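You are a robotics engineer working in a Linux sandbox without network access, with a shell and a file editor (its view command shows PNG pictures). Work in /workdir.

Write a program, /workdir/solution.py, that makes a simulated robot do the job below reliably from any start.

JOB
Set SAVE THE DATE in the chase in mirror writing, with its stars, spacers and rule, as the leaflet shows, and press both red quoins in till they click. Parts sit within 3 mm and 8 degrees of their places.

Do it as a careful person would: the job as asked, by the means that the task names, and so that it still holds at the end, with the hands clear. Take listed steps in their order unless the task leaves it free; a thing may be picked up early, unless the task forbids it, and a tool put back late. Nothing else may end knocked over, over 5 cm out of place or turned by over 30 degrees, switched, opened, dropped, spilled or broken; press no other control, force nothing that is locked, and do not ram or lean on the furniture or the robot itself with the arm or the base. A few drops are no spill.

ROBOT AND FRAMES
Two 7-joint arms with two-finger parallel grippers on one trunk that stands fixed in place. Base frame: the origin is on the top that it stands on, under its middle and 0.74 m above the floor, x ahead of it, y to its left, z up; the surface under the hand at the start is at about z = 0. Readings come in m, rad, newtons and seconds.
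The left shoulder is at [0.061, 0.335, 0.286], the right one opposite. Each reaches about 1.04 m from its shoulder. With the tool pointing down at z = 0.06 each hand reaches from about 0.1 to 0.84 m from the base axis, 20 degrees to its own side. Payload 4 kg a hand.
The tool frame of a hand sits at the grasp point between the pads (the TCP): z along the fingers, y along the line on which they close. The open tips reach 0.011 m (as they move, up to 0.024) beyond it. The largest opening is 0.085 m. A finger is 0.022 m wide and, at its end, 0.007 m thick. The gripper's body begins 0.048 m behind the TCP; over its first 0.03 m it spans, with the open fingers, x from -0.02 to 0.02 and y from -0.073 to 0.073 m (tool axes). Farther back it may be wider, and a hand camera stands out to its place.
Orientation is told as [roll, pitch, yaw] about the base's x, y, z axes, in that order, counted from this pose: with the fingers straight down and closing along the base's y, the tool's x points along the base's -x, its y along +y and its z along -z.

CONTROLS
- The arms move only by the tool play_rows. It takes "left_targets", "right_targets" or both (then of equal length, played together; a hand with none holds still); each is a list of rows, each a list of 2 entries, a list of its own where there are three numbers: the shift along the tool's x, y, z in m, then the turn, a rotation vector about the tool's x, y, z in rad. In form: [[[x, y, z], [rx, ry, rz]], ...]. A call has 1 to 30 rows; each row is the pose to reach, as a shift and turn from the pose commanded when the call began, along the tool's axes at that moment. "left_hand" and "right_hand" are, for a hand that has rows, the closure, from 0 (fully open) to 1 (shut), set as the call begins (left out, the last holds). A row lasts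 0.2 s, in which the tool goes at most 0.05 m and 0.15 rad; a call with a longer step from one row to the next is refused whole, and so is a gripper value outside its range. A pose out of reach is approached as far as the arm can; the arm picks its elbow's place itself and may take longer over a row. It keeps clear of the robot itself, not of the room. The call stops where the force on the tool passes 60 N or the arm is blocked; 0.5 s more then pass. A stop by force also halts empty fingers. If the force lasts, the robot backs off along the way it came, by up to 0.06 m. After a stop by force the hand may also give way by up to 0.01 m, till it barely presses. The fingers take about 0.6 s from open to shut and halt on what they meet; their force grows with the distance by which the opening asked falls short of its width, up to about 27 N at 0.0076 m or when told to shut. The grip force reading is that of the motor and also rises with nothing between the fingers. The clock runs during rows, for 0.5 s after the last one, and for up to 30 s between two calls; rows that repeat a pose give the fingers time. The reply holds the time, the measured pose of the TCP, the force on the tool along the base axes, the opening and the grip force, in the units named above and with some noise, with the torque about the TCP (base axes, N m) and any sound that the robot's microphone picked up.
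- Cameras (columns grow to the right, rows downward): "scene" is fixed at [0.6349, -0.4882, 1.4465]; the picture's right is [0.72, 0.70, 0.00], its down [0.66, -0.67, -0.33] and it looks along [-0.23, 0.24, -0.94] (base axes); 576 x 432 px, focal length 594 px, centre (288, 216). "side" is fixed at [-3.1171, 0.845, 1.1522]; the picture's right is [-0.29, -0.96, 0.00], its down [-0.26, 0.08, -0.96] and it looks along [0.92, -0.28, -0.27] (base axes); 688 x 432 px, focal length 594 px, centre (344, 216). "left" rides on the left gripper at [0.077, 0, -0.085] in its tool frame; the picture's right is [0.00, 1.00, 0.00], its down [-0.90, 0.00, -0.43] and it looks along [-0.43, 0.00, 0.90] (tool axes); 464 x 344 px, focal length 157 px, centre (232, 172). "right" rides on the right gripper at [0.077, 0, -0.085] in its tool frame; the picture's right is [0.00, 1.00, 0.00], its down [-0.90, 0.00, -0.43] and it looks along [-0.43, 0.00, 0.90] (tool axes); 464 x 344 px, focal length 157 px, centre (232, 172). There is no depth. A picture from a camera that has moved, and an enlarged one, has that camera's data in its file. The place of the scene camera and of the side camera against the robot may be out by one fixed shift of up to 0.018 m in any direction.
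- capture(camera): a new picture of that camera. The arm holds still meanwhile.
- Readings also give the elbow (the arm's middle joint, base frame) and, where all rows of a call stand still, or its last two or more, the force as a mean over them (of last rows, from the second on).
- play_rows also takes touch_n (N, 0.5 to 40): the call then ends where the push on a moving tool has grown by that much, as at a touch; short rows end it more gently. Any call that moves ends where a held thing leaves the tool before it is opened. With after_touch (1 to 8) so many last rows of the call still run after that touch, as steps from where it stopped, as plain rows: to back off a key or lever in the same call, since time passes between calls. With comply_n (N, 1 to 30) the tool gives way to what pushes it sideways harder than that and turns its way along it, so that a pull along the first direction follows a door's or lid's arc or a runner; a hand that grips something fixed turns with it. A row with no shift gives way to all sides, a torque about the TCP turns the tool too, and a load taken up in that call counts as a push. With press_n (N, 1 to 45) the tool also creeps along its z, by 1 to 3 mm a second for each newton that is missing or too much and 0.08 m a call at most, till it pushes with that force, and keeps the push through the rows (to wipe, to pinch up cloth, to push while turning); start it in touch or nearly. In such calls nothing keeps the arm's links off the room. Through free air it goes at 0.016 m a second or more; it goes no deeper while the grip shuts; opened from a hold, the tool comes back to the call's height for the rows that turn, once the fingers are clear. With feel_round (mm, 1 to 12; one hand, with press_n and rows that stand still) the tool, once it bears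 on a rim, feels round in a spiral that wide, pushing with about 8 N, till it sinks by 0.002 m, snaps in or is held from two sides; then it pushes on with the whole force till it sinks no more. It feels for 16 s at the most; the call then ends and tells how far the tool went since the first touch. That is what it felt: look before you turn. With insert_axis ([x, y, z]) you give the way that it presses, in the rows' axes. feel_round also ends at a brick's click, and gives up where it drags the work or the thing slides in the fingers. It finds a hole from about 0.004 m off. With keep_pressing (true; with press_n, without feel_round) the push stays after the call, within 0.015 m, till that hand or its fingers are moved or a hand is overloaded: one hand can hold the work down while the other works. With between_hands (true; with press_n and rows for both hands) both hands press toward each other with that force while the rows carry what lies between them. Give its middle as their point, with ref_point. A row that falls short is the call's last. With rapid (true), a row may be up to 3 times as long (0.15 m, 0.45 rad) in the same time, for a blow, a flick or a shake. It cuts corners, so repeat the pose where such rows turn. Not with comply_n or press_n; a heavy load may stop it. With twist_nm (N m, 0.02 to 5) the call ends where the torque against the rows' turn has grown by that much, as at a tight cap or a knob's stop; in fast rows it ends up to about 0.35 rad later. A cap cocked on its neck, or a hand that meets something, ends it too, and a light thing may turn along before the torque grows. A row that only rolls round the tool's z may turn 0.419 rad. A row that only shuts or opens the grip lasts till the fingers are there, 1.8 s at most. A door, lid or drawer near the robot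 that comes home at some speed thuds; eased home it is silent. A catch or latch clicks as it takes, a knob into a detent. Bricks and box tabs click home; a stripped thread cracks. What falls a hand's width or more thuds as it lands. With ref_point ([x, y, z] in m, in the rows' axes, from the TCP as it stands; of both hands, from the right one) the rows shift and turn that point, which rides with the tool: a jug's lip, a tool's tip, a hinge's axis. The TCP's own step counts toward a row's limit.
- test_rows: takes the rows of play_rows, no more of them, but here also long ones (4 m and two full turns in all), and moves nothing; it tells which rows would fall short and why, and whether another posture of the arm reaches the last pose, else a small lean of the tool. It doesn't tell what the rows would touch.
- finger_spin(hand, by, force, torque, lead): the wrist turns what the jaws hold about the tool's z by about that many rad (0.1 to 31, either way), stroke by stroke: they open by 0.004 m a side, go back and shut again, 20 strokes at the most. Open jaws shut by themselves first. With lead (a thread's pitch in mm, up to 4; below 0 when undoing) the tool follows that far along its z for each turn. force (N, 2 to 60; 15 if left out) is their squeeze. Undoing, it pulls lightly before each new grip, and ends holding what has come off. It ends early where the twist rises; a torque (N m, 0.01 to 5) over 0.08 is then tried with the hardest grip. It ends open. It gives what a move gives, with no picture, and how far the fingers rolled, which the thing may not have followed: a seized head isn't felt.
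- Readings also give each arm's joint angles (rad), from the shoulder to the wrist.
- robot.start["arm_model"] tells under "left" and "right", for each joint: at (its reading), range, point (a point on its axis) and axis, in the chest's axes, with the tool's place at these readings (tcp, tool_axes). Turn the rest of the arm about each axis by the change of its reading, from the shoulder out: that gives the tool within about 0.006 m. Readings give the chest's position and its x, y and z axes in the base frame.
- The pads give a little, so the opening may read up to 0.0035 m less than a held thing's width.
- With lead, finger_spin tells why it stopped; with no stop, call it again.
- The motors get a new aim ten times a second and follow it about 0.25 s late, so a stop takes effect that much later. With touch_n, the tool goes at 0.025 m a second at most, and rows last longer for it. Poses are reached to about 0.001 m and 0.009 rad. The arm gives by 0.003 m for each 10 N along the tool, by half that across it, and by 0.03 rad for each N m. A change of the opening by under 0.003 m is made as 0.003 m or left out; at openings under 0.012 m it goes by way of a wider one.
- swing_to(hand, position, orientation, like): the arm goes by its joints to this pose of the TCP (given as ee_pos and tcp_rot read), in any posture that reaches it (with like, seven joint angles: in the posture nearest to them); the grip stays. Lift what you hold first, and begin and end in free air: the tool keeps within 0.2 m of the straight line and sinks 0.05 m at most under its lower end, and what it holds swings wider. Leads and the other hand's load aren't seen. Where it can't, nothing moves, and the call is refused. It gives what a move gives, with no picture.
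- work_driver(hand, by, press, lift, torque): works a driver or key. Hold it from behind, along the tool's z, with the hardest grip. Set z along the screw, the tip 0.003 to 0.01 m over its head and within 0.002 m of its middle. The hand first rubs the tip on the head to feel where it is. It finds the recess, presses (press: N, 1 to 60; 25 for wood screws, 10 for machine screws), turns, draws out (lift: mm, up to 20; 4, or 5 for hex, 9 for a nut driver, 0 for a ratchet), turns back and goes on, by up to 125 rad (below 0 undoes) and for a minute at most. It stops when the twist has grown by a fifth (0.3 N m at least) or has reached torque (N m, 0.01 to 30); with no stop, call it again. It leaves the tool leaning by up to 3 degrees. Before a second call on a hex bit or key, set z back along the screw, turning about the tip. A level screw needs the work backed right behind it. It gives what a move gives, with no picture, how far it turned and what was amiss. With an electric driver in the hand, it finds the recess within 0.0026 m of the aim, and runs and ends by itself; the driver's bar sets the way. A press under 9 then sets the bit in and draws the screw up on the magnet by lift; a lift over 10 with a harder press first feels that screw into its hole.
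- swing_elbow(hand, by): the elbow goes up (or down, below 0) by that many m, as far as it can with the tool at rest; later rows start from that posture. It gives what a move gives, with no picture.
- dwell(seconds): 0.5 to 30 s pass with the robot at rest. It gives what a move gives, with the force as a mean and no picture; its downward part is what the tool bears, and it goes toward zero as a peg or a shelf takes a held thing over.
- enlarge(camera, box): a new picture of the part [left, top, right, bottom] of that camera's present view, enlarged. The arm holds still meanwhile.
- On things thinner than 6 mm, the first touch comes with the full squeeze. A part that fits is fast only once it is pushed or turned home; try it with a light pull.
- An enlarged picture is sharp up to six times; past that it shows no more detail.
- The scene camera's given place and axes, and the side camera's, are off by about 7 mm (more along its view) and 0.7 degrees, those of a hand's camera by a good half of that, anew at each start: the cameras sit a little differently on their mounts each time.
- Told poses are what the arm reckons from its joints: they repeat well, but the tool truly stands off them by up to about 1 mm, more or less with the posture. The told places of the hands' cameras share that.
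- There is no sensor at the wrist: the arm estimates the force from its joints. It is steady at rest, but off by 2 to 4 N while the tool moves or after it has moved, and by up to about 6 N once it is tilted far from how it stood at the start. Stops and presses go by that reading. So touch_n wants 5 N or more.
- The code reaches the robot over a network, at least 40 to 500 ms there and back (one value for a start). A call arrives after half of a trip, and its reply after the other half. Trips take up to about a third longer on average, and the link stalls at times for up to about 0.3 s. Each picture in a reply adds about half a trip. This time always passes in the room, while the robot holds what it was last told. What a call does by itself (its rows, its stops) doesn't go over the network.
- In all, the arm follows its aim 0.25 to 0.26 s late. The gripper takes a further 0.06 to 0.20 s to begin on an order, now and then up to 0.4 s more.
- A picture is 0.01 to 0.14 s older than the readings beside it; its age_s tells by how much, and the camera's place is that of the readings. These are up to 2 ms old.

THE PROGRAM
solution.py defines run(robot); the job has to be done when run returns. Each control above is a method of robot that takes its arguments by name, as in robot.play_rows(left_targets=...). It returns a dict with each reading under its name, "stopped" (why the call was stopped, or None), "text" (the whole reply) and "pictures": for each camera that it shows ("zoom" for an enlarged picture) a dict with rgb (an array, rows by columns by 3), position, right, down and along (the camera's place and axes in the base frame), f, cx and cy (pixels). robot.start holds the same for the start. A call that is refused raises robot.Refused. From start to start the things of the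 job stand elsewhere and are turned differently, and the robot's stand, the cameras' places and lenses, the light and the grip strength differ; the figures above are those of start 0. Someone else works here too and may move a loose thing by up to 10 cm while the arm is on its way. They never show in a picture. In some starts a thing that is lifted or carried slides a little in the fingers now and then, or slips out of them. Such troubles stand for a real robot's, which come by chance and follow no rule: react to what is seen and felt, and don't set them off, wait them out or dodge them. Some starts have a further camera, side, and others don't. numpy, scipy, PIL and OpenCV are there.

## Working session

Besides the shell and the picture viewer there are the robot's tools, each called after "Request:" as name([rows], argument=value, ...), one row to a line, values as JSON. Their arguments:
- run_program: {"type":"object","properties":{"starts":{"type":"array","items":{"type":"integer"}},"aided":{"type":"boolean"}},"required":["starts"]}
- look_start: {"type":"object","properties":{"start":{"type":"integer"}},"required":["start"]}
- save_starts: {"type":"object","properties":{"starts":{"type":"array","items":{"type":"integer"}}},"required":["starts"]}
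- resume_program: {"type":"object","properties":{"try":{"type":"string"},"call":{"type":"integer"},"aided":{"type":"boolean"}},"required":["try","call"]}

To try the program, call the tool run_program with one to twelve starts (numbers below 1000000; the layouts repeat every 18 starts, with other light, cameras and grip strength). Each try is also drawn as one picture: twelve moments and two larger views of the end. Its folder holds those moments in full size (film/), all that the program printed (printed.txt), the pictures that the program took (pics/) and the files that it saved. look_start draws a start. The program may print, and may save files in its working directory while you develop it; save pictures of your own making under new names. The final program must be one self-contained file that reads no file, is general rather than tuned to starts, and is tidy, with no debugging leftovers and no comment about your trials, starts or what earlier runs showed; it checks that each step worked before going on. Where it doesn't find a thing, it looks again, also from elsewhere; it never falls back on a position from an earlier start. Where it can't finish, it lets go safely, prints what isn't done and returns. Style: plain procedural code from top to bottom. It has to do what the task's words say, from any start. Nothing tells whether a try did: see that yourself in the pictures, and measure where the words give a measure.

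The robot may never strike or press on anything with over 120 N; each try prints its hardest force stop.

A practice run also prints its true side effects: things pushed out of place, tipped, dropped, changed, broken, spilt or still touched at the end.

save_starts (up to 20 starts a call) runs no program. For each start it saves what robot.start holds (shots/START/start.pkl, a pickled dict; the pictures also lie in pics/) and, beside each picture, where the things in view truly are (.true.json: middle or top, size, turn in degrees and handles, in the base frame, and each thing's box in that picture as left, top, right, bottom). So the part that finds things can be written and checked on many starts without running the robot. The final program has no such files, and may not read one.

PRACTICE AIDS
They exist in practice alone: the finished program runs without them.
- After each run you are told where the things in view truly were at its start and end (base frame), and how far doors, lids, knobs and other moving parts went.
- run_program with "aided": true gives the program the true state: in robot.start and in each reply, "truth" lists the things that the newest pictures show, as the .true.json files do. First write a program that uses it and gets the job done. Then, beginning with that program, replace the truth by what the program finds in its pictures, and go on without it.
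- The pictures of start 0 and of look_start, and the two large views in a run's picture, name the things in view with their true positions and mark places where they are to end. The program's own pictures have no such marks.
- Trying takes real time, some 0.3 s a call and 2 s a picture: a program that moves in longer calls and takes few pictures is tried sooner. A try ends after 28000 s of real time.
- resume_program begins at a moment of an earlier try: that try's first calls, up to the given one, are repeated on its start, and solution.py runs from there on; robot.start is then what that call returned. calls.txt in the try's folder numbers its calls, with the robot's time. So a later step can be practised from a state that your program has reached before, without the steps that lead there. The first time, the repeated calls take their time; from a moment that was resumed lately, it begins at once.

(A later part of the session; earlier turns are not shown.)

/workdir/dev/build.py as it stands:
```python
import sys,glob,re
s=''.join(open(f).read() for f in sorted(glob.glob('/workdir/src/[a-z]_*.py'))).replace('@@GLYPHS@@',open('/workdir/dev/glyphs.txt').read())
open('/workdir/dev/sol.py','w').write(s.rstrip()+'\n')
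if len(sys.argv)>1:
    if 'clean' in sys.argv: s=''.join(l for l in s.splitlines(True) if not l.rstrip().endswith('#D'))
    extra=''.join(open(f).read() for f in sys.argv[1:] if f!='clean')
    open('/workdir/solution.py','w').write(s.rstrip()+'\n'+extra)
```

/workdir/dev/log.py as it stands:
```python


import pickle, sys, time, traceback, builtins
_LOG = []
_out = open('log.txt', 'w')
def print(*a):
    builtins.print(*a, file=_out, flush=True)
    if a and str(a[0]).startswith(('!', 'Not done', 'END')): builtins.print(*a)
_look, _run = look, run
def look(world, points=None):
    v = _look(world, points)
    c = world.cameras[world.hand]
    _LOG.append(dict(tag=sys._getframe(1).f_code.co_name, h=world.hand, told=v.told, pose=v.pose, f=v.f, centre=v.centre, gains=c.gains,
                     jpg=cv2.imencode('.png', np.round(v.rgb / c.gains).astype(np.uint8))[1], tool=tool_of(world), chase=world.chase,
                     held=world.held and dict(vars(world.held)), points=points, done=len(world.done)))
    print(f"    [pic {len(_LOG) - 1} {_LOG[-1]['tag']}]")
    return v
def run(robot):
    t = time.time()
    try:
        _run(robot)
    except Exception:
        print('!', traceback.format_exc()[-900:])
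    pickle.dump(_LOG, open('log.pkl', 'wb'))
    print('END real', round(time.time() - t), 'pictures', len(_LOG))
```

```bash
cd /workdir; cat src/b_see.py
```

```text
# ---------------------------------------------------------------------------------- pictures

def make_view(picture, mount, gains):
    """A picture with the pose of its camera, corrected by mount, and its colours balanced."""
    u, _, v = np.linalg.svd(np.stack([picture[k] for k in ("right", "down", "along")], axis=1))
    told = joined(u @ v, picture["position"])
    return SimpleNamespace(told=told, pose=told @ mount, f=picture["f"], shades={},
                           centre=np.array([picture["cx"], picture["cy"]]) - 0.5,
                           rgb=(picture["rgb"] * gains).astype(np.float32))


def project(view, points):
    local = (np.asarray(points) - view.pose[:3, 3]) @ view.pose[:3, :3]
    return view.centre + view.f * local[..., :2] / np.maximum(local[..., 2:], 1e-3)


def sample(image, pixels, outside=np.nan):
    pixels = np.clip(pixels, -10, 5000).astype(np.float32)
    return cv2.remap(image, pixels[..., 0], pixels[..., 1], cv2.INTER_LINEAR,
                     borderMode=cv2.BORDER_CONSTANT, borderValue=(outside,) * 3)


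def grid(frame, columns, rows, pitch):
    """The points of a plan about a frame: columns go along its x, rows against its y."""
    j, i = np.meshgrid(np.arange(columns) - (columns - 1) / 2, np.arange(rows) - (rows - 1) / 2)
    return apply(frame, np.stack([j, -i, 0 * j], axis=-1) * pitch)


def shade_of(rgb, name):
    """A grey picture in which the named surface is brighter than what surrounds it."""
    r, g, b = np.moveaxis(rgb, -1, 0)
    if name == "gold":
        return g * g / 255
    if name == "face":
        return -16 * np.sqrt(r)
    if name == "spacer":
        return np.minimum(r, b) - 0.5 * np.abs(r - b)
    if name == "quoin":
        return np.maximum(r - 1.5 * g, 0)
    if name == "mark":
        return r - g
    return -2 * np.abs(b - r)


def shade(view, name):
    if name not in view.shades:
        view.shades[name] = cv2.GaussianBlur(shade_of(view.rgb, name), (0, 0), 0.7)
    return view.shades[name]


def surfaces(rgb):
    """Masks of what has the colour of the table, of wood and of bare metal."""
    r, g, b = np.moveaxis(rgb, -1, 0)
    blue = (b - r) / (b + r + 1)
    wood = (blue < -0.18) & (g > 0.55 * r) & (g < 0.87 * r)
    return (blue > 0.1) & (b > 30), wood, np.abs(blue) < 0.08


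def colour_gains(view):
    """The gains that give the table its true colour."""
    points = grid(pose((0.3, 0, 0)), 50, 100, 0.008)
    colours = sample(view.rgb, project(view, points)).reshape(-1, 3)
    colours = colours[colours.min(axis=1) > 40]
    blue = colours[:, 2] / colours[:, 0]
    gains = TABLE_COLOUR / np.median(colours[blue > np.percentile(blue, 70)], axis=0)
    return gains / gains.mean()


# ------------------------------------------------------------------------------ edge fitting

def glyph(kind):
    return [np.array([corner.split(",") for corner in loop.split()], float) / 1e4
            for loop in GLYPHS[kind].split("/")]


def edges(name, loops, z, spacing):
    """Points with their tangents along outlines that have the named surface on their left."""
    points, tangents = [], []
    for loop in loops:
        for a, b in zip(loop, np.roll(loop, -1, axis=0)):
            length = np.linalg.norm(b - a)
            count = max(int(length / spacing), int(length > 0.0012))
            for share in (np.arange(count) + 1) / (count + 1):
                points.append([*(a + share * (b - a)), z])
                tangents.append([*((b - a) / length), 0])
    return name, np.array(points), np.array(tangents)


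@lru_cache(None)
def outline(kind):
    if kind == "chase":
        marks = [rectangle(*RED_MARK[1:], RED_MARK[0], y) for y, _ in ROWS]
        return [edges("metal", [rectangle(*CHASE_SIZE)], -CHASE_BEVEL, 0.002),
                edges("mark", marks, 0, 0.002)]
    if kind == "rule":
        ends = [np.array([loop[k], loop[k + 1]]) for loop in glyph(kind) for k in (1, -1)]
        name, points, tangents = edges("gold", ends, RELIEF, 0.0003)
        outward = points[:, 0] * tangents[:, 1] > 0
        return [edges("gold", glyph(kind), RELIEF, 0.003), (name, points[outward], tangents[outward])]
    if kind in GLYPHS:
        face = rectangle(WIDTH[kind], DEPTH[kind])
        return [edges("gold", glyph(kind), RELIEF, 0.0008), edges("face", [face], 0, 0.002)]
    return [edges(kind, [rectangle(WIDTH[kind] - 0.0004, DEPTH[kind] - 0.0004)], 0, 0.0008)]


def match_edges(view, kind, place, reach):
    """For each point of the outline in view, the best edge within reach of it in the picture."""
    found = []
    steps = np.linspace(-1, 1, 41)
    for name, points, tangents in outline(kind):
        world = apply(place, points)
        pixels = project(view, world)
        along = project(view, apply(place, points + 1e-4 * tangents)) - pixels
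        normals = np.stack([-along[:, 1], along[:, 0]], axis=1)
        normals /= np.linalg.norm(normals, axis=1, keepdims=True) + 1e-12
        scale = np.linalg.norm(world - view.pose[:3, 3], axis=1) / view.f
        span = np.maximum(reach / scale, 1.5)
        line = pixels[:, None] + (span[:, None] * steps)[..., None] * normals[:, None]
        fall = (sample(shade(view, name), line - 0.6 * normals[:, None])
                - sample(shade(view, name), line + 0.6 * normals[:, None]))
        seen = np.isfinite(fall).all(axis=1)
        fall = np.nan_to_num(fall)
        best = np.argmax(fall * (1 - 0.4 * steps ** 2), axis=1)
        rows = np.arange(len(best))
        strength = fall[rows, best]
        near = np.abs(steps - steps[best, None]) * span[:, None] < 1.0
        weight = np.maximum(fall - 0.6 * strength[:, None], 0) * near + 1e-9
        offset = span * (weight @ steps) / weight.sum(axis=1)
        typical = np.percentile(strength[seen], 75) if seen.any() else 0
        good = (strength > max(5, 0.2 * typical)) & (best > 0) & (best < len(steps) - 1)
        found.append([x[seen] for x in (points, pixels + offset[:, None] * normals, normals, scale, good)])
    return [np.concatenate(column) for column in zip(*found)]


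def fit(view, kind, place, free=(0, 1, 5), reaches=(0.002, 0.001, 0.0007)):
    """Moves a pose along the free ones of its six axes till its outline lies on the picture's
    edges. Gives the pose and the share of the whole outline that was found there."""
    total = sum(len(points) for _, points, _ in outline(kind))
    axes = np.eye(6)[list(free)]
    for reach in reaches:
        points, targets, normals, scale, good = match_edges(view, kind, place, reach)
        if good.sum() < 12:
            return place, 0.0

        def misses(trial):
            return ((project(view, apply(trial, points)) - targets) * normals).sum(axis=1) * scale

        for _ in range(4):
            miss = misses(place)
            slopes = np.stack([(misses(twisted(place, 1e-5 * a)) - miss) / 1e-5 for a in axes], axis=1)
            weighted = slopes.T * good / (1 + (miss / (0.25 * reach)) ** 2)
            damping = np.diag(np.where(np.array(free) < 3, 1e-2, 1e-6))
            place = twisted(place, -np.linalg.solve(weighted @ slopes + damping, weighted @ miss) @ axes)
    close = np.abs(misses(place)) < np.maximum(0.0003, 0.5 * scale)
    return place, (good & close).sum() / total


# ---------------------------------------------------------------------------- finding things

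PLAN_PITCH = 0.0008
PATCH = 43


@lru_cache(None)
def templates(name):
    """Plan views of the tops of the parts with the named surface, in steps of five degrees."""
    kinds = [k for k in GLYPHS if k != "rule"] if name == "gold" else [name]
    labels, values, masks = [], [], []

    def drawn(loops, yaw):
        canvas = np.zeros((4 * PATCH, 4 * PATCH), np.float32)
        turned = [loop @ pose(yaw=yaw)[:2, :2].T * [1, -1] for loop in loops]
        corners = [np.round(16 * (4 * loop / PLAN_PITCH + 2 * PATCH - 0.5)) for loop in turned]
        cv2.fillPoly(canvas, [loop.astype(np.int32) for loop in corners], 1.0, shift=4)
        return cv2.resize(canvas, (PATCH, PATCH), interpolation=cv2.INTER_AREA)

    for kind in kinds:
        rim = 0.0 if kind in GLYPHS else 0.006
        loops = glyph(kind) if kind in GLYPHS else [rectangle(WIDTH[kind], DEPTH[kind])]
        for yaw in np.radians(np.arange(0, 180 if kind in SYMMETRIC else 360, 5)):
            mask = drawn([rectangle(WIDTH[kind] + rim, DEPTH[kind] + rim)], yaw).ravel() > 0.9
            value = cv2.GaussianBlur(drawn(loops, yaw), (0, 0), 0.7).ravel()
            value = (value - value[mask].mean()) * mask
            labels.append((kind, yaw))
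            values.append(value / np.linalg.norm(value))
            masks.append(mask)
    return labels, np.array(values, np.float32), np.array(masks, np.float32)


def recognise(view, name, point):
    """The part with the named surface whose top best matches the picture near a point."""
    labels, values, masks = templates(name)
    slack = 7
    points = grid(pose(point), PATCH + 2 * slack, PATCH + 2 * slack, PLAN_PITCH)
    plan = sample(shade(view, name), project(view, points), 0)
    windows = np.lib.stride_tricks.sliding_window_view(plan - plan.mean(), (PATCH, PATCH))
    windows = windows.reshape(-1, PATCH * PATCH)
    spread = (windows ** 2) @ masks.T - (windows @ masks.T) ** 2 / masks.sum(axis=1)
    scores = windows @ values.T / np.sqrt(np.maximum(spread, 0) + 9 * masks.sum(axis=1))
    window, best = np.unravel_index(np.argmax(scores), scores.shape)
    i, j = divmod(window, 2 * slack + 1)
    kind, yaw = labels[best]
    middle = points[i + PATCH // 2, j + PATCH // 2] - [0, 0, RELIEF * (kind in GLYPHS)]
    return kind, pose(middle, yaw), scores.max()


def on_chase(chase, point, margin=0.0):
    local = apply(np.linalg.inv(chase), point)[..., :2]
    return np.all(np.abs(local) < np.array(CHASE_SIZE) / 2 + margin, axis=-1)


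def ground_under(view, point):
    """The height of the tray or table that a part seen at this point stands on, or None."""
    turns = np.linspace(0, 2 * np.pi, 48, endpoint=False)
    ring = np.stack([np.cos(turns), np.sin(turns), 0 * turns], axis=1)
    around = np.array([[point[0], point[1], 0.012] + radius * ring for radius in (0.024, 0.030)])
    table, wood, _ = surfaces(sample(view.rgb, project(view, around)))
    if (table | wood).mean() < 0.25:
        return None
    return TRAY_FLOOR if wood.sum() > 1.3 * table.sum() else 0.0


def at_height(view, point, z):
    """The point at height z on the same line of sight."""
    eye = view.pose[:3, 3]
    return eye + (point - eye) * (z - eye[2]) / (point[2] - eye[2])


def find_blocks(view, middle, radius, chase, free=(0, 1, 5)):
    """The letters, stars, spacers and quoins that stand off the chase in a square about the middle."""
    size = 2 * int(radius / PLAN_PITCH) + PATCH
    points = grid(pose((middle[0], middle[1], TRAY_FLOOR + BODY)), size, size, PLAN_PITCH)
    plan = sample(cv2.GaussianBlur(view.rgb, (0, 0), 0.7), project(view, points))
    if np.isnan(plan).all():
        return []
    r, g, b = np.moveaxis(plan, -1, 0)
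    level = np.nanmedian(np.maximum(r, b))
    strokes = cv2.morphologyEx(np.log(np.nan_to_num(g, nan=level) + 10), cv2.MORPH_TOPHAT, disc(6))
    pale = (np.abs(b - r) < 0.09 * (b + r)) & (b > 0.5 * level)
    red = (r > 2 * g) & (r > 2 * b) & (r > 0.3 * level)
    evidence = {"gold": 12 * np.maximum(strokes - 0.3, 0) * (g > b), "spacer": pale,
                "quoin": red * np.nan_to_num(r) / np.percentile(r[red], 90) if red.any() else red}
    blocks = []
    for name, weight in evidence.items():
        smooth = cv2.GaussianBlur(weight.astype(np.float32), (0, 0), 8)
        wide = cv2.GaussianBlur(weight.astype(np.float32), (0, 0), 20)
        peaks = (smooth == ndimage.maximum_filter(smooth, 17)) & (smooth - wide > 0.12)
        for point in points[peaks]:
            ground = ground_under(view, point)
            if ground is None or on_chase(chase, point, 0.02 if name == "spacer" else 0.005):
                continue
            seen = at_height(view, point, ground + BODY + RELIEF * (name == "gold"))
            kind, place, likeness = recognise(view, name, seen)
            if likeness < 0.6:
                continue
            turns = (0, np.pi / 2) if kind == "star" else (0, np.pi) if kind == "S" else (0,)
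            found, support = max((fit(view, kind, place @ pose(yaw=turn), free) for turn in turns),
                                 key=lambda result: result[1])
            if support > (0.35 if likeness > 0.85 and name == "gold" else 0.55):
                place = pose(at_height(view, found[:3, 3], ground + BODY), heading(found))
                blocks.append(SimpleNamespace(kind=kind, pose=place, score=likeness + support))
    blocks.sort(key=lambda block: -block.score)
    return [a for k, a in enumerate(blocks) if all(apart(a.pose, b.pose) > 0.013 for b in blocks[:k])]


MAP_PITCH = 0.004
MAP_FRAME = pose((0.34, 0, 0))
MAP_POINTS = grid(MAP_FRAME, 221, 381, MAP_PITCH)


def cells(plan, points):
    """The columns and rows of points in a map of the table, of any fineness."""
    size = np.array(plan.shape[::-1])
    pitch = MAP_PITCH * len(MAP_POINTS) / len(plan)
    local = (np.asarray(points)[..., :2] - MAP_FRAME[:2, 3]) * [1, -1] / pitch + (size - 1) / 2
    return np.clip(np.rint(local).astype(np.int32), 0, size - 1)


def look_up(plan, points):
    spots = cells(plan, points)
    return plan[spots[..., 1], spots[..., 0]]


def map_view(view, z):
    return sample(view.rgb, project(view, MAP_POINTS + [0, 0, z]))


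def find_trays(view):
    table, wood, _ = surfaces(map_view(view, TRAY_FLOOR))
    wood = cv2.morphologyEx(wood.astype(np.uint8), cv2.MORPH_OPEN, disc(1))
    labels, count = ndimage.label(ndimage.binary_fill_holes(cv2.morphologyEx(wood, cv2.MORPH_CLOSE, disc(3))))
    trays = []
    for patch in (labels == k + 1 for k in range(count)):
        border = cv2.dilate(patch.astype(np.uint8), disc(5)).astype(bool) & ~patch
        if patch.sum() * MAP_PITCH ** 2 > 0.015 and table[border].mean() > 0.3:
            trays.append(SimpleNamespace(middle=MAP_POINTS[patch].mean(axis=0), area=patch))
    return trays


def find_chase(view):
    """The pose of the chase from a view of most of it, or None."""
    plan = map_view(view, CHASE_TOP)
    table, wood, metal = surfaces(plan)
    evidence = metal.astype(np.float32) - (table | wood)
    redness = np.nan_to_num(np.clip((plan[..., 0] - plan[..., 1]) / (plan[..., 0] + 1) - 0.3, 0, 0.2)) * 5
    local = grid(np.eye(4), 81, 81, MAP_PITCH)
    guesses = []
    for yaw in np.radians(np.arange(0, 360, 4)):
        x, y, _ = np.moveaxis(apply(pose(yaw=-yaw), local), -1, 0)
        beyond = np.maximum(np.abs(x) - CHASE_SIZE[0] / 2, np.abs(y) - CHASE_SIZE[1] / 2)
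        body, border = (beyond < 0) & (beyond > -0.016), (beyond > 0) & (beyond < 0.016)
        marks = (np.abs(x - RED_MARK[0]) < 0.006) & (np.abs(np.abs(y) - ROWS[0][0]) < 0.012)
        score = (cv2.filter2D(evidence, -1, body / body.sum() - border / border.sum())
                 + cv2.filter2D(redness.astype(np.float32), -1, 0.6 * marks / marks.sum()))
        guesses.append((score.max(), yaw, MAP_POINTS.reshape(-1, 3)[np.argmax(score)]))
    score, yaw, middle = max(guesses, key=lambda guess: guess[0])
    if score < 1.0:
        return None
    place, _ = fit(view, "chase", pose(middle + [0, 0, CHASE_TOP], yaw), reaches=(0.008, 0.004, 0.002))
    turned = place @ pose(yaw=np.pi)
    marks = np.array([[[RED_MARK[0], y + side, 0] for y, _ in ROWS] for side in (-0.006, 0, 0.006)])
    red = [np.mean(sample(shade(view, "mark"), project(view, apply(p, marks)), 0)) for p in (place, turned)]
    if abs(red[0] - red[1]) < 15:
        return None
    return place if red[0] > red[1] else turned


def shows_chase(view, place):
    """Whether the view has metal just inside this outline of the chase and table just outside."""
    _, points, tangents = outline("chase")[0]
    inward = 0.003 * np.cross([0, 0, 1], tangents)
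    pixels = project(view, apply(place, [points + inward, points - inward]))
    r, _, b = np.moveaxis(sample(cv2.GaussianBlur(view.rgb, (0, 0), 0.7), pixels), -1, 0)
    inside, outside = (b - r) / (b + r + 1)
    edge = (outside - inside > 0.06) & (np.abs(inside) < 0.1)
    ends = np.abs(tangents[:, 1]) > 0.5
    return edge[ends].sum() >= 16 and edge[~ends].sum() >= 80 and (inside > 0.1).sum() < 8


def find_rule(view, middle=(0.32, 0.0), size=(0.6, 1.3)):
    """The rough pose of the rule: the brass bar that has the blue table on both sides."""
    pitch = 0.002
    points = grid(pose((*middle, BODY + RELIEF)), int(size[0] / pitch), int(size[1] / pitch), pitch)
    plan = sample(view.rgb, project(view, points))
    r, g, b = np.moveaxis(plan, -1, 0)
    table, wood, _ = surfaces(plan)
    trays = cv2.morphologyEx(wood.astype(np.uint8), cv2.MORPH_CLOSE, disc(9))
    trays = cv2.dilate(cv2.morphologyEx(trays, cv2.MORPH_OPEN, disc(14)), disc(6)) > 0
    brass = (g - b > 0.08 * (g + b)) & (g > 0.7 * r) & ~trays
    labels, count = ndimage.label(cv2.dilate(brass.astype(np.uint8), disc(1)))
    bars = []
    for k in np.flatnonzero(np.bincount(labels[brass], minlength=count + 1) > 60):
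        patch = (labels == k) & brass
        spots = points[patch][:, :2]
        centre = np.average(spots, axis=0, weights=g[patch] ** 4)
        axes = np.linalg.svd(spots - spots.mean(axis=0), full_matrices=False)[2]
        length, width = np.ptp(spots @ axes.T, axis=0)
        border = (cv2.dilate(patch.astype(np.uint8), disc(7)) > cv2.dilate(patch.astype(np.uint8), disc(3)))
        if 0.09 < length < 0.15 and width < 0.04 and table[border].mean() > 0.4:
            bars.append((table[border].mean(), pose((*centre, BODY), np.arctan2(axes[0, 1], axes[0, 0]))))
    return max(bars, key=lambda bar: bar[0])[1] if bars else None


def fit_rule(view, place, free=(0, 1, 5)):
    """Fits the rule from a rough pose: first across it, then by the end that is nearer the camera."""
    place, _ = fit(view, "rule", place, (1, 5), (0.0015, 0.001))
    near = np.sign(apply(np.linalg.inv(place), view.pose[:3, 3])[0])
    shifts = np.arange(-0.03, 0.03, 0.0002)
    stripes = [[(near * (RULE_STRIPES / 2 + shift), y, RELIEF) for shift in shifts] for y in (-0.0018, 0.0018)]
    profile = sample(shade(view, "gold"), project(view, apply(place, stripes))).mean(axis=0)
    fall = np.nan_to_num(-ndimage.gaussian_filter1d(profile, 3, order=1))
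    return fit(view, "rule", place @ pose((near * shifts[np.argmax(fall)], 0, 0)), free, (0.001, 0.0007))
```

```bash
cd /workdir; python3 dev/build.py dev/log.py && python3 -c "import solution" && rm -f log.txt; cat dev/vw.py; cat dev/ed.py
```

```text
"python3 dev/vw.py run regex ncols scale [out]"
import sys,pickle,re,cv2,glob,numpy as np
from types import SimpleNamespace
def load(run): return pickle.load(open(sorted(glob.glob(f'/workdir/runs/{run}/log.pkl')+glob.glob(f'/workdir/runs/{run}_*/log.pkl'))[0],'rb'))
def view(e): return SimpleNamespace(told=e['told'],pose=e['pose'],f=e['f'],centre=e['centre'],shades={},rgb=(cv2.imdecode(e['jpg'],1)*e['gains']).astype(np.float32))
def montage(ims,nc,out='v/a.png'):
    h=max(m.shape[0] for m in ims); w=max(m.shape[1] for m in ims)
    W=np.zeros((h*((len(ims)+nc-1)//nc),w*nc,3),np.uint8)
    for i,m in enumerate(ims): W[h*(i//nc):h*(i//nc)+m.shape[0],w*(i%nc):w*(i%nc)+m.shape[1]]=m
    cv2.imwrite(out,W)
if __name__=='__main__':
    L=load(sys.argv[1]); pat=sys.argv[2]; nc=int(sys.argv[3]); sc=float(sys.argv[4]); ims=[]
    for i,e in enumerate(L):
        if re.fullmatch(pat,e['tag']) or re.fullmatch(pat,str(i)):
            m=cv2.resize(np.ascontiguousarray(cv2.imdecode(e['jpg'],1)[...,::-1]),None,fx=sc,fy=sc,interpolation=cv2.INTER_AREA if sc<1 else cv2.INTER_CUBIC)
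            cv2.putText(m,f"{i} {e['tag']}",(3,14),0,0.5,(0,255,0),1); ims.append(m)
    montage(ims,nc,*sys.argv[5:])
import re
def sub(path, old, new, count=1):
    path='/workdir/src/'+path
    s=open(path).read()
    assert old in s, (path, old)
    open(path,'w').write(s.replace(old,new,count))
def cut(path,name,new):
    path='/workdir/src/'+path
    s=open(path).read()
    m=re.search(r'^def '+name+r'\(.*?(?=^def |^@|^# ---|^[A-Z_]+ = |\Z)',s,re.S|re.M); assert m,name
    open(path,'w').write(s[:m.start()]+(new.lstrip('\n')+'\n\n' if new.strip() else '')+s[m.end():])
```

Request:
run_program(starts=[0,9,13,15,24,12])

```text
start 0: the program ran to its end; ended at 634 s after 398 calls; force stops 0; side effects: none; picture: runs/017_start0/film.png
truly, at the start (base frame, m): type chase middle [0.281, -0.154, 0.009], turned -132.0 degrees; letter s block middle [0.435, -0.353, 0.017], turned -58.0 degrees; letter a block middle [0.087, 0.081, 0.017], turned -38.0 degrees; letter v block middle [0.222, 0.133, 0.017], turned -48.0 degrees; letter e block middle [0.181, 0.174, 0.017], turned -44.0 degrees; spacer block middle [0.348, -0.34, 0.015], turned -48.0 degrees; letter t block middle [0.466, -0.402, 0.017], turned -63.0 degrees; letter h block middle [0.498, -0.451, 0.017], turned -57.0 degrees; letter e block middle [0.522, -0.366, 0.017], turned -58.0 degrees; spacer block middle [0.175, 0.087, 0.015], turned -46.0 degrees; star block middle [0.093, 0.169, 0.017], turned -40.0 degrees; letter d block middle [0.459, -0.269, 0.017], turned -66.0 degrees; letter a block middle [0.134, 0.128, 0.017], turned -51.0 degrees; letter t block middle [0.442, -0.486, 0.017], turned -51.0 degrees; letter e block middle [0.169, -0.001, 0.017], turned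 -51.0 degrees; star block middle [0.404, -0.304, 0.017], turned -49.0 degrees
truly, at the end (base frame, m): type chase middle [0.281, -0.154, 0.009], turned -132.0 degrees; letter s block middle [0.258, -0.243, 0.02], turned -132.0 degrees; letter a block middle [0.238, -0.14, 0.02], turned -132.0 degrees; letter v block middle [0.286, -0.211, 0.02], turned -132.0 degrees; letter e block middle [0.265, -0.108, 0.02], turned -132.0 degrees; spacer block middle [0.312, -0.183, 0.018], turned 48.0 degrees; letter t block middle [0.325, -0.169, 0.02], turned -132.0 degrees; letter h block middle [0.339, -0.152, 0.02], turned -132.0 degrees; letter e block middle [0.354, -0.136, 0.02], turned -132.0 degrees; spacer block middle [0.293, -0.078, 0.018], turned -132.0 degrees; star block middle [0.28, -0.093, 0.02], turned -132.0 degrees; letter d block middle [0.223, -0.156, 0.02], turned -132.0 degrees; letter a block middle [0.271, -0.229, 0.02], turned -132.0 degrees; letter t block middle [0.252, -0.123, 0.02], turned -132.0 degrees; letter e block middle [0.3, -0.196, 0.02], turned -132.0 degrees; star block middle [0.208, -0.173, 0.02], turned -132.0 degrees
! mishap at 97.3: the A has slipped out of the fingers
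! inspect A at [0.09  0.083] views 5 score 1.30 pos [0.09  0.083 0.025] up [-0.01  0.    1.  ] strangers [[0.09, 0.083, 0.026]]
! mishap at 304.9: the spacer has slipped out of the fingers
! inspect spacer at [0.179 0.09 ] views 5 score 0.92 pos [0.179 0.09  0.025] up [-0.01  0.01  1.  ] strangers [[0.179, 0.09, 0.026]]
! 584.3 heard: snap
! 620.9 heard: snap
END real 631 pictures 105

start 9: the program ran to its end; ended at 646 s after 390 calls; force stops 0; side effects: none; picture: runs/017_start9/film.png
truly, at the start (base frame, m): type chase middle [0.273, -0.028, 0.009], turned 81.0 degrees; letter s block middle [0.267, -0.295, 0.017], turned -70.0 degrees; letter a block middle [0.319, 0.279, 0.017], turned -84.0 degrees; letter v block middle [0.449, 0.218, 0.017], turned -94.0 degrees; letter e block middle [0.451, 0.276, 0.017], turned -90.0 degrees; letter t block middle [0.288, -0.349, 0.017], turned -75.0 degrees; letter h block middle [0.308, -0.403, 0.017], turned -69.0 degrees; letter e block middle [0.349, -0.326, 0.017], turned -70.0 degrees; spacer block middle [0.383, 0.22, 0.015], turned -93.0 degrees; star block middle [0.386, 0.336, 0.017], turned -87.0 degrees; letter d block middle [0.308, -0.217, 0.017], turned -78.0 degrees; letter a block middle [0.385, 0.278, 0.017], turned -97.0 degrees; letter t block middle [0.246, -0.427, 0.017], turned -63.0 degrees; letter e block middle [0.316, 0.163, 0.017], turned -98.0 degrees; star block middle [0.246, -0.241, 0.017], turned -61.0 degrees; spacer block middle [0.317, 0.221, 0.015], turned -97.0 degrees
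truly, at the end (base frame, m): type chase middle [0.273, -0.028, 0.009], turned 81.0 degrees; letter s block middle [0.244, 0.06, 0.02], turned 81.0 degrees; letter a block middle [0.317, -0.016, 0.02], turned 81.0 degrees; letter v block middle [0.238, 0.018, 0.02], turned 81.0 degrees; letter e block middle [0.234, -0.003, 0.02], turned 81.0 degrees; spacer block middle [0.304, -0.098, 0.018], turned -99.0 degrees; letter t block middle [0.229, -0.039, 0.02], turned 81.0 degrees; letter h block middle [0.225, -0.061, 0.02], turned 81.0 degrees; letter e block middle [0.222, -0.082, 0.02], turned 81.0 degrees; spacer block middle [0.232, -0.021, 0.018], turned -99.0 degrees; star block middle [0.324, 0.028, 0.02], turned 81.0 degrees; letter d block middle [0.321, 0.006, 0.02], turned 81.0 degrees; letter a block middle [0.241, 0.041, 0.02], turned 81.0 degrees; letter t block middle [0.314, -0.037, 0.02], turned 81.0 degrees; letter e block middle [0.31, -0.057, 0.02], turned 81.0 degrees; star block middle [0.307, -0.078, 0.02], turned 81.0 degrees
! mishap at 391.9: the A is not where it was
! inspect A at [0.331 0.213] views 5 score 1.33 pos [0.331 0.213 0.026] up [-0.01  0.    1.  ] strangers [[0.331, 0.213, 0.026]]
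! 599.9 heard: snap
! chase doubted [[-0.0021, -0.002, 0.0], [0.0, 0.0, -0.0188]]
! 632.5 heard: snap
END real 624 pictures 101

start 13: the program ran to its end; ended at 735 s after 406 calls; force stops 0; side effects: none; picture: runs/017_start13/film.png
truly, at the start (base frame, m): type chase middle [0.319, -0.039, 0.009], turned -106.0 degrees; letter s block middle [0.336, -0.308, 0.017], turned -98.0 degrees; letter a block middle [0.235, 0.315, 0.017], turned -92.0 degrees; letter v block middle [0.356, 0.235, 0.017], turned -102.0 degrees; letter e block middle [0.365, 0.292, 0.017], turned -99.0 degrees; spacer block middle [0.279, -0.242, 0.015], turned -89.0 degrees; letter t block middle [0.327, -0.366, 0.017], turned -104.0 degrees; letter h block middle [0.319, -0.423, 0.017], turned -98.0 degrees; letter e block middle [0.393, -0.375, 0.017], turned -99.0 degrees; spacer block middle [0.291, 0.246, 0.015], turned -101.0 degrees; star block middle [0.31, 0.361, 0.017], turned -95.0 degrees; letter d block middle [0.409, -0.26, 0.017], turned -107.0 degrees; letter a block middle [0.3, 0.304, 0.017], turned -105.0 degrees; letter t block middle [0.254, -0.414, 0.017], turned -92.0 degrees; letter e block middle [0.216, 0.2, 0.017], turned -106.0 degrees; star block middle [0.344, -0.251, 0.017], turned -90.0 degrees
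truly, at the end (base frame, m): type chase middle [0.319, -0.039, 0.009], turned -106.0 degrees; letter s block middle [0.338, -0.129, 0.02], turned -106.0 degrees; letter a block middle [0.274, -0.045, 0.02], turned -106.0 degrees; letter v block middle [0.349, -0.088, 0.02], turned -106.0 degrees; letter e block middle [0.355, -0.067, 0.02], turned -106.0 degrees; spacer block middle [0.257, -0.106, 0.018], turned -106.0 degrees; letter t block middle [0.364, -0.033, 0.02], turned -106.0 degrees; letter h block middle [0.37, -0.011, 0.02], turned -106.0 degrees; letter e block middle [0.376, 0.01, 0.02], turned -106.0 degrees; spacer block middle [0.359, -0.05, 0.018], turned 74.0 degrees; star block middle [0.29, 0.016, 0.02], turned -106.0 degrees; letter d block middle [0.267, -0.066, 0.02], turned -106.0 degrees; letter a block middle [0.343, -0.11, 0.02], turned -106.0 degrees; letter t block middle [0.28, -0.024, 0.02], turned -106.0 degrees; letter e block middle [0.285, -0.005, 0.02], turned -106.0 degrees; star block middle [0.262, -0.087, 0.02], turned -106.0 degrees
! mishap at 508.0: the rule has slipped out of the fingers
! inspect rule at [0.442 0.002] views 4 score 0.92 pos [ 0.433 -0.001  0.003] up [-0.   -1.    0.01] strangers [[0.442, 0.002, 0.02]]
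! rule: right cost 19.68 pick [-0.37 -0.01] twist 0.8 clock 520.8 relay steps 1 to [0.5  0.28 0.  ] lean 1.20 twist -0.7
! inspect rule at [0.498 0.289] views 4 score 0.85 pos [0.498 0.291 0.06 ] up [1.   0.01 0.  ] strangers []
! rule: left cost 4.85 pick [-0.47  0.01] twist 1.9 clock 579.4 relay steps 0 to [ 0.12 -0.2   0.  ] lean 1.10 twist -1.6
! inspect rule at [ 0.118 -0.2  ] views 5 score 0.79 pos [ 0.118 -0.199  0.023] up [0.03 0.   1.  ] strangers [[0.118, -0.2, 0.02]]
! 690.0 heard: snap
! 721.5 heard: snap
END real 682 pictures 106

start 15: the program ran to its end; ended at 703 s after 402 calls; force stops 0; side effects: none; picture: runs/017_start15/film.png
truly, at the start (base frame, m): type chase middle [0.216, 0.05, 0.009], turned -20.0 degrees; letter s block middle [0.36, -0.214, 0.017], turned -91.0 degrees; letter a block middle [0.26, 0.383, 0.017], turned -64.0 degrees; letter v block middle [0.403, 0.37, 0.017], turned -74.0 degrees; letter e block middle [0.385, 0.425, 0.017], turned -70.0 degrees; spacer block middle [0.296, -0.155, 0.015], turned -82.0 degrees; letter t block middle [0.359, -0.272, 0.017], turned -97.0 degrees; letter h block middle [0.358, -0.33, 0.017], turned -91.0 degrees; letter e block middle [0.425, -0.274, 0.017], turned -92.0 degrees; spacer block middle [0.341, 0.349, 0.015], turned -73.0 degrees; star block middle [0.304, 0.459, 0.017], turned -67.0 degrees; letter d block middle [0.428, -0.158, 0.017], turned -100.0 degrees; letter a block middle [0.322, 0.404, 0.017], turned -77.0 degrees; letter t block middle [0.292, -0.329, 0.017], turned -85.0 degrees; letter e block middle [0.297, 0.273, 0.017], turned -78.0 degrees; star block middle [0.362, -0.156, 0.017], turned -83.0 degrees
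truly, at the end (base frame, m): type chase middle [0.216, 0.05, 0.009], turned -20.0 degrees; letter s block middle [0.307, 0.061, 0.02], turned -20.0 degrees; letter a block middle [0.219, 0.005, 0.02], turned -20.0 degrees; letter v block middle [0.267, 0.076, 0.02], turned -20.0 degrees; letter e block middle [0.247, 0.083, 0.02], turned -20.0 degrees; spacer block middle [0.278, -0.017, 0.018], turned 160.0 degrees; letter t block middle [0.213, 0.096, 0.02], turned -20.0 degrees; letter h block middle [0.192, 0.104, 0.02], turned -20.0 degrees; letter e block middle [0.172, 0.111, 0.02], turned -20.0 degrees; spacer block middle [0.231, 0.09, 0.018], turned -20.0 degrees; star block middle [0.159, 0.026, 0.02], turned -20.0 degrees; letter d block middle [0.239, -0.004, 0.02], turned -20.0 degrees; letter a block middle [0.289, 0.068, 0.02], turned -20.0 degrees; letter t block middle [0.199, 0.012, 0.02], turned -20.0 degrees; letter e block middle [0.18, 0.019, 0.02], turned -20.0 degrees; star block middle [0.26, -0.011, 0.02], turned -20.0 degrees
! mishap at 263.4: the E has slipped out of the fingers
! inspect E at [0.218 0.04 ] views 5 score 0.97 pos [0.238 0.007 0.03 ] up [-0.   -0.79  0.62] strangers []
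! E: right cost 2.81 pick [-0.4 -0. ] twist 0.0 clock 277.4 relay steps 0 to [0.3  0.18 0.  ] lean 0.50 twist -0.8
! inspect E at [0.298 0.181] views 5 score 1.26 pos [0.298 0.181 0.02 ] up [ 0.02 -0.01  1.  ] strangers [[0.298, 0.181, 0.021]]
! 646.5 heard: snap
! 686.5 heard: snap
END real 663 pictures 104

start 24: the program ran to its end; ended at 631 s after 380 calls; force stops 0; side effects: none; picture: runs/017_start24/film.png
truly, at the start (base frame, m): type chase middle [0.352, 0.082, 0.009], turned -89.0 degrees; letter s block middle [0.406, -0.172, 0.017], turned -98.0 degrees; letter a block middle [0.277, 0.389, 0.017], turned -72.0 degrees; letter v block middle [0.417, 0.356, 0.017], turned -82.0 degrees; letter e block middle [0.407, 0.413, 0.017], turned -78.0 degrees; spacer block middle [0.348, -0.105, 0.015], turned -89.0 degrees; letter t block middle [0.398, -0.229, 0.017], turned -104.0 degrees; letter h block middle [0.39, -0.286, 0.017], turned -97.0 degrees; letter e block middle [0.463, -0.238, 0.017], turned -99.0 degrees; spacer block middle [0.353, 0.344, 0.015], turned -80.0 degrees; star block middle [0.331, 0.458, 0.017], turned -74.0 degrees; letter d block middle [0.479, -0.123, 0.017], turned -106.0 degrees; letter a block middle [0.342, 0.401, 0.017], turned -85.0 degrees; letter t block middle [0.324, -0.277, 0.017], turned -91.0 degrees; letter e block middle [0.299, 0.275, 0.017], turned -86.0 degrees; star block middle [0.413, -0.114, 0.017], turned -90.0 degrees
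truly, at the end (base frame, m): type chase middle [0.352, 0.082, 0.009], turned -89.0 degrees; letter s block middle [0.395, 0.001, 0.02], turned -89.0 degrees; letter a block middle [0.311, 0.063, 0.02], turned -89.0 degrees; letter v block middle [0.395, 0.043, 0.02], turned -89.0 degrees; letter e block middle [0.394, 0.065, 0.02], turned -89.0 degrees; spacer block middle [0.311, 0.0, 0.018], turned -89.0 degrees; letter t block middle [0.31, 0.085, 0.02], turned -89.0 degrees; letter h block middle [0.393, 0.123, 0.02], turned -89.0 degrees; letter e block middle [0.393, 0.145, 0.02], turned -89.0 degrees; spacer block middle [0.394, 0.082, 0.018], turned -89.0 degrees; star block middle [0.311, 0.019, 0.02], turned -89.0 degrees; letter d block middle [0.31, 0.041, 0.02], turned -89.0 degrees; letter a block middle [0.395, 0.02, 0.02], turned -89.0 degrees; letter t block middle [0.394, 0.101, 0.02], turned -89.0 degrees; letter e block middle [0.31, 0.105, 0.02], turned -89.0 degrees; star block middle [0.309, 0.126, 0.02], turned 91.0 degrees
! mishap at 299.6: the star has slipped out of the fingers
! inspect star at [ 0.308 -0.039] views 5 score 1.06 pos [ 0.308 -0.039  0.02 ] up [-0.02  0.02  1.  ] strangers [[0.308, -0.039, 0.021]]
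! mishap at 413.1: the T has slipped out of the fingers
! inspect T at [ 0.397 -0.231] views 5 score 1.30 pos [ 0.396 -0.23   0.026] up [ 0.01 -0.    1.  ] strangers [[0.397, -0.231, 0.026]]
! 578.0 heard: snap
! 616.5 heard: snap
END real 601 pictures 105

start 12: the program ran to its end; ended at 704 s after 364 calls; force stops 0; side effects: none; picture: runs/017_start12/film.png
truly, at the start (base frame, m): type chase middle [0.328, 0.023, 0.009], turned -97.0 degrees; letter s block middle [0.275, -0.23, 0.017], turned -78.0 degrees; letter a block middle [0.216, 0.342, 0.017], turned -72.0 degrees; letter v block middle [0.356, 0.31, 0.017], turned -82.0 degrees; letter e block middle [0.345, 0.367, 0.017], turned -78.0 degrees; spacer block middle [0.198, -0.187, 0.015], turned -69.0 degrees; letter t block middle [0.287, -0.287, 0.017], turned -84.0 degrees; letter h block middle [0.299, -0.343, 0.017], turned -77.0 degrees; letter e block middle [0.352, -0.273, 0.017], turned -79.0 degrees; spacer block middle [0.291, 0.298, 0.015], turned -80.0 degrees; star block middle [0.27, 0.412, 0.017], turned -74.0 degrees; letter d block middle [0.327, -0.159, 0.017], turned -86.0 degrees; letter a block middle [0.28, 0.355, 0.017], turned -85.0 degrees; letter t block middle [0.235, -0.357, 0.017], turned -71.0 degrees; letter e block middle [0.238, 0.228, 0.017], turned -85.0 degrees; star block middle [0.263, -0.173, 0.017], turned -69.0 degrees
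truly, at the end (base frame, m): type chase middle [0.328, 0.023, 0.009], turned -97.0 degrees; letter s block middle [0.36, -0.063, 0.02], turned -97.0 degrees; letter a block middle [0.363, -0.044, 0.02], turned -97.0 degrees; letter v block middle [0.365, -0.021, 0.02], turned -97.0 degrees; letter e block middle [0.367, 0.0, 0.02], turned -97.0 degrees; spacer block middle [0.37, 0.018, 0.018], turned -97.0 degrees; letter t block middle [0.371, 0.036, 0.02], turned -97.0 degrees; letter h block middle [0.374, 0.058, 0.02], turned -97.0 degrees; letter e block middle [0.377, 0.08, 0.02], turned -97.0 degrees; spacer block middle [0.276, -0.053, 0.018], turned 83.0 degrees; star block middle [0.292, 0.072, 0.02], turned -97.0 degrees; letter d block middle [0.282, -0.012, 0.02], turned -97.0 degrees; letter a block middle [0.284, 0.009, 0.02], turned -97.0 degrees; letter t block middle [0.286, 0.031, 0.02], turned -97.0 degrees; letter e block middle [0.289, 0.051, 0.02], turned -97.0 degrees; star block middle [0.279, -0.034, 0.02], turned -97.0 degrees
! mishap at 382.5: the D is not where it was
! inspect D at [ 0.27  -0.183] views 5 score 1.34 pos [ 0.27  -0.183  0.026] up [0.01 0.   1.  ] strangers [[0.27, -0.183, 0.026]]
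! 653.4 heard: snap
! 687.6 heard: snap
END real 631 pictures 99
```

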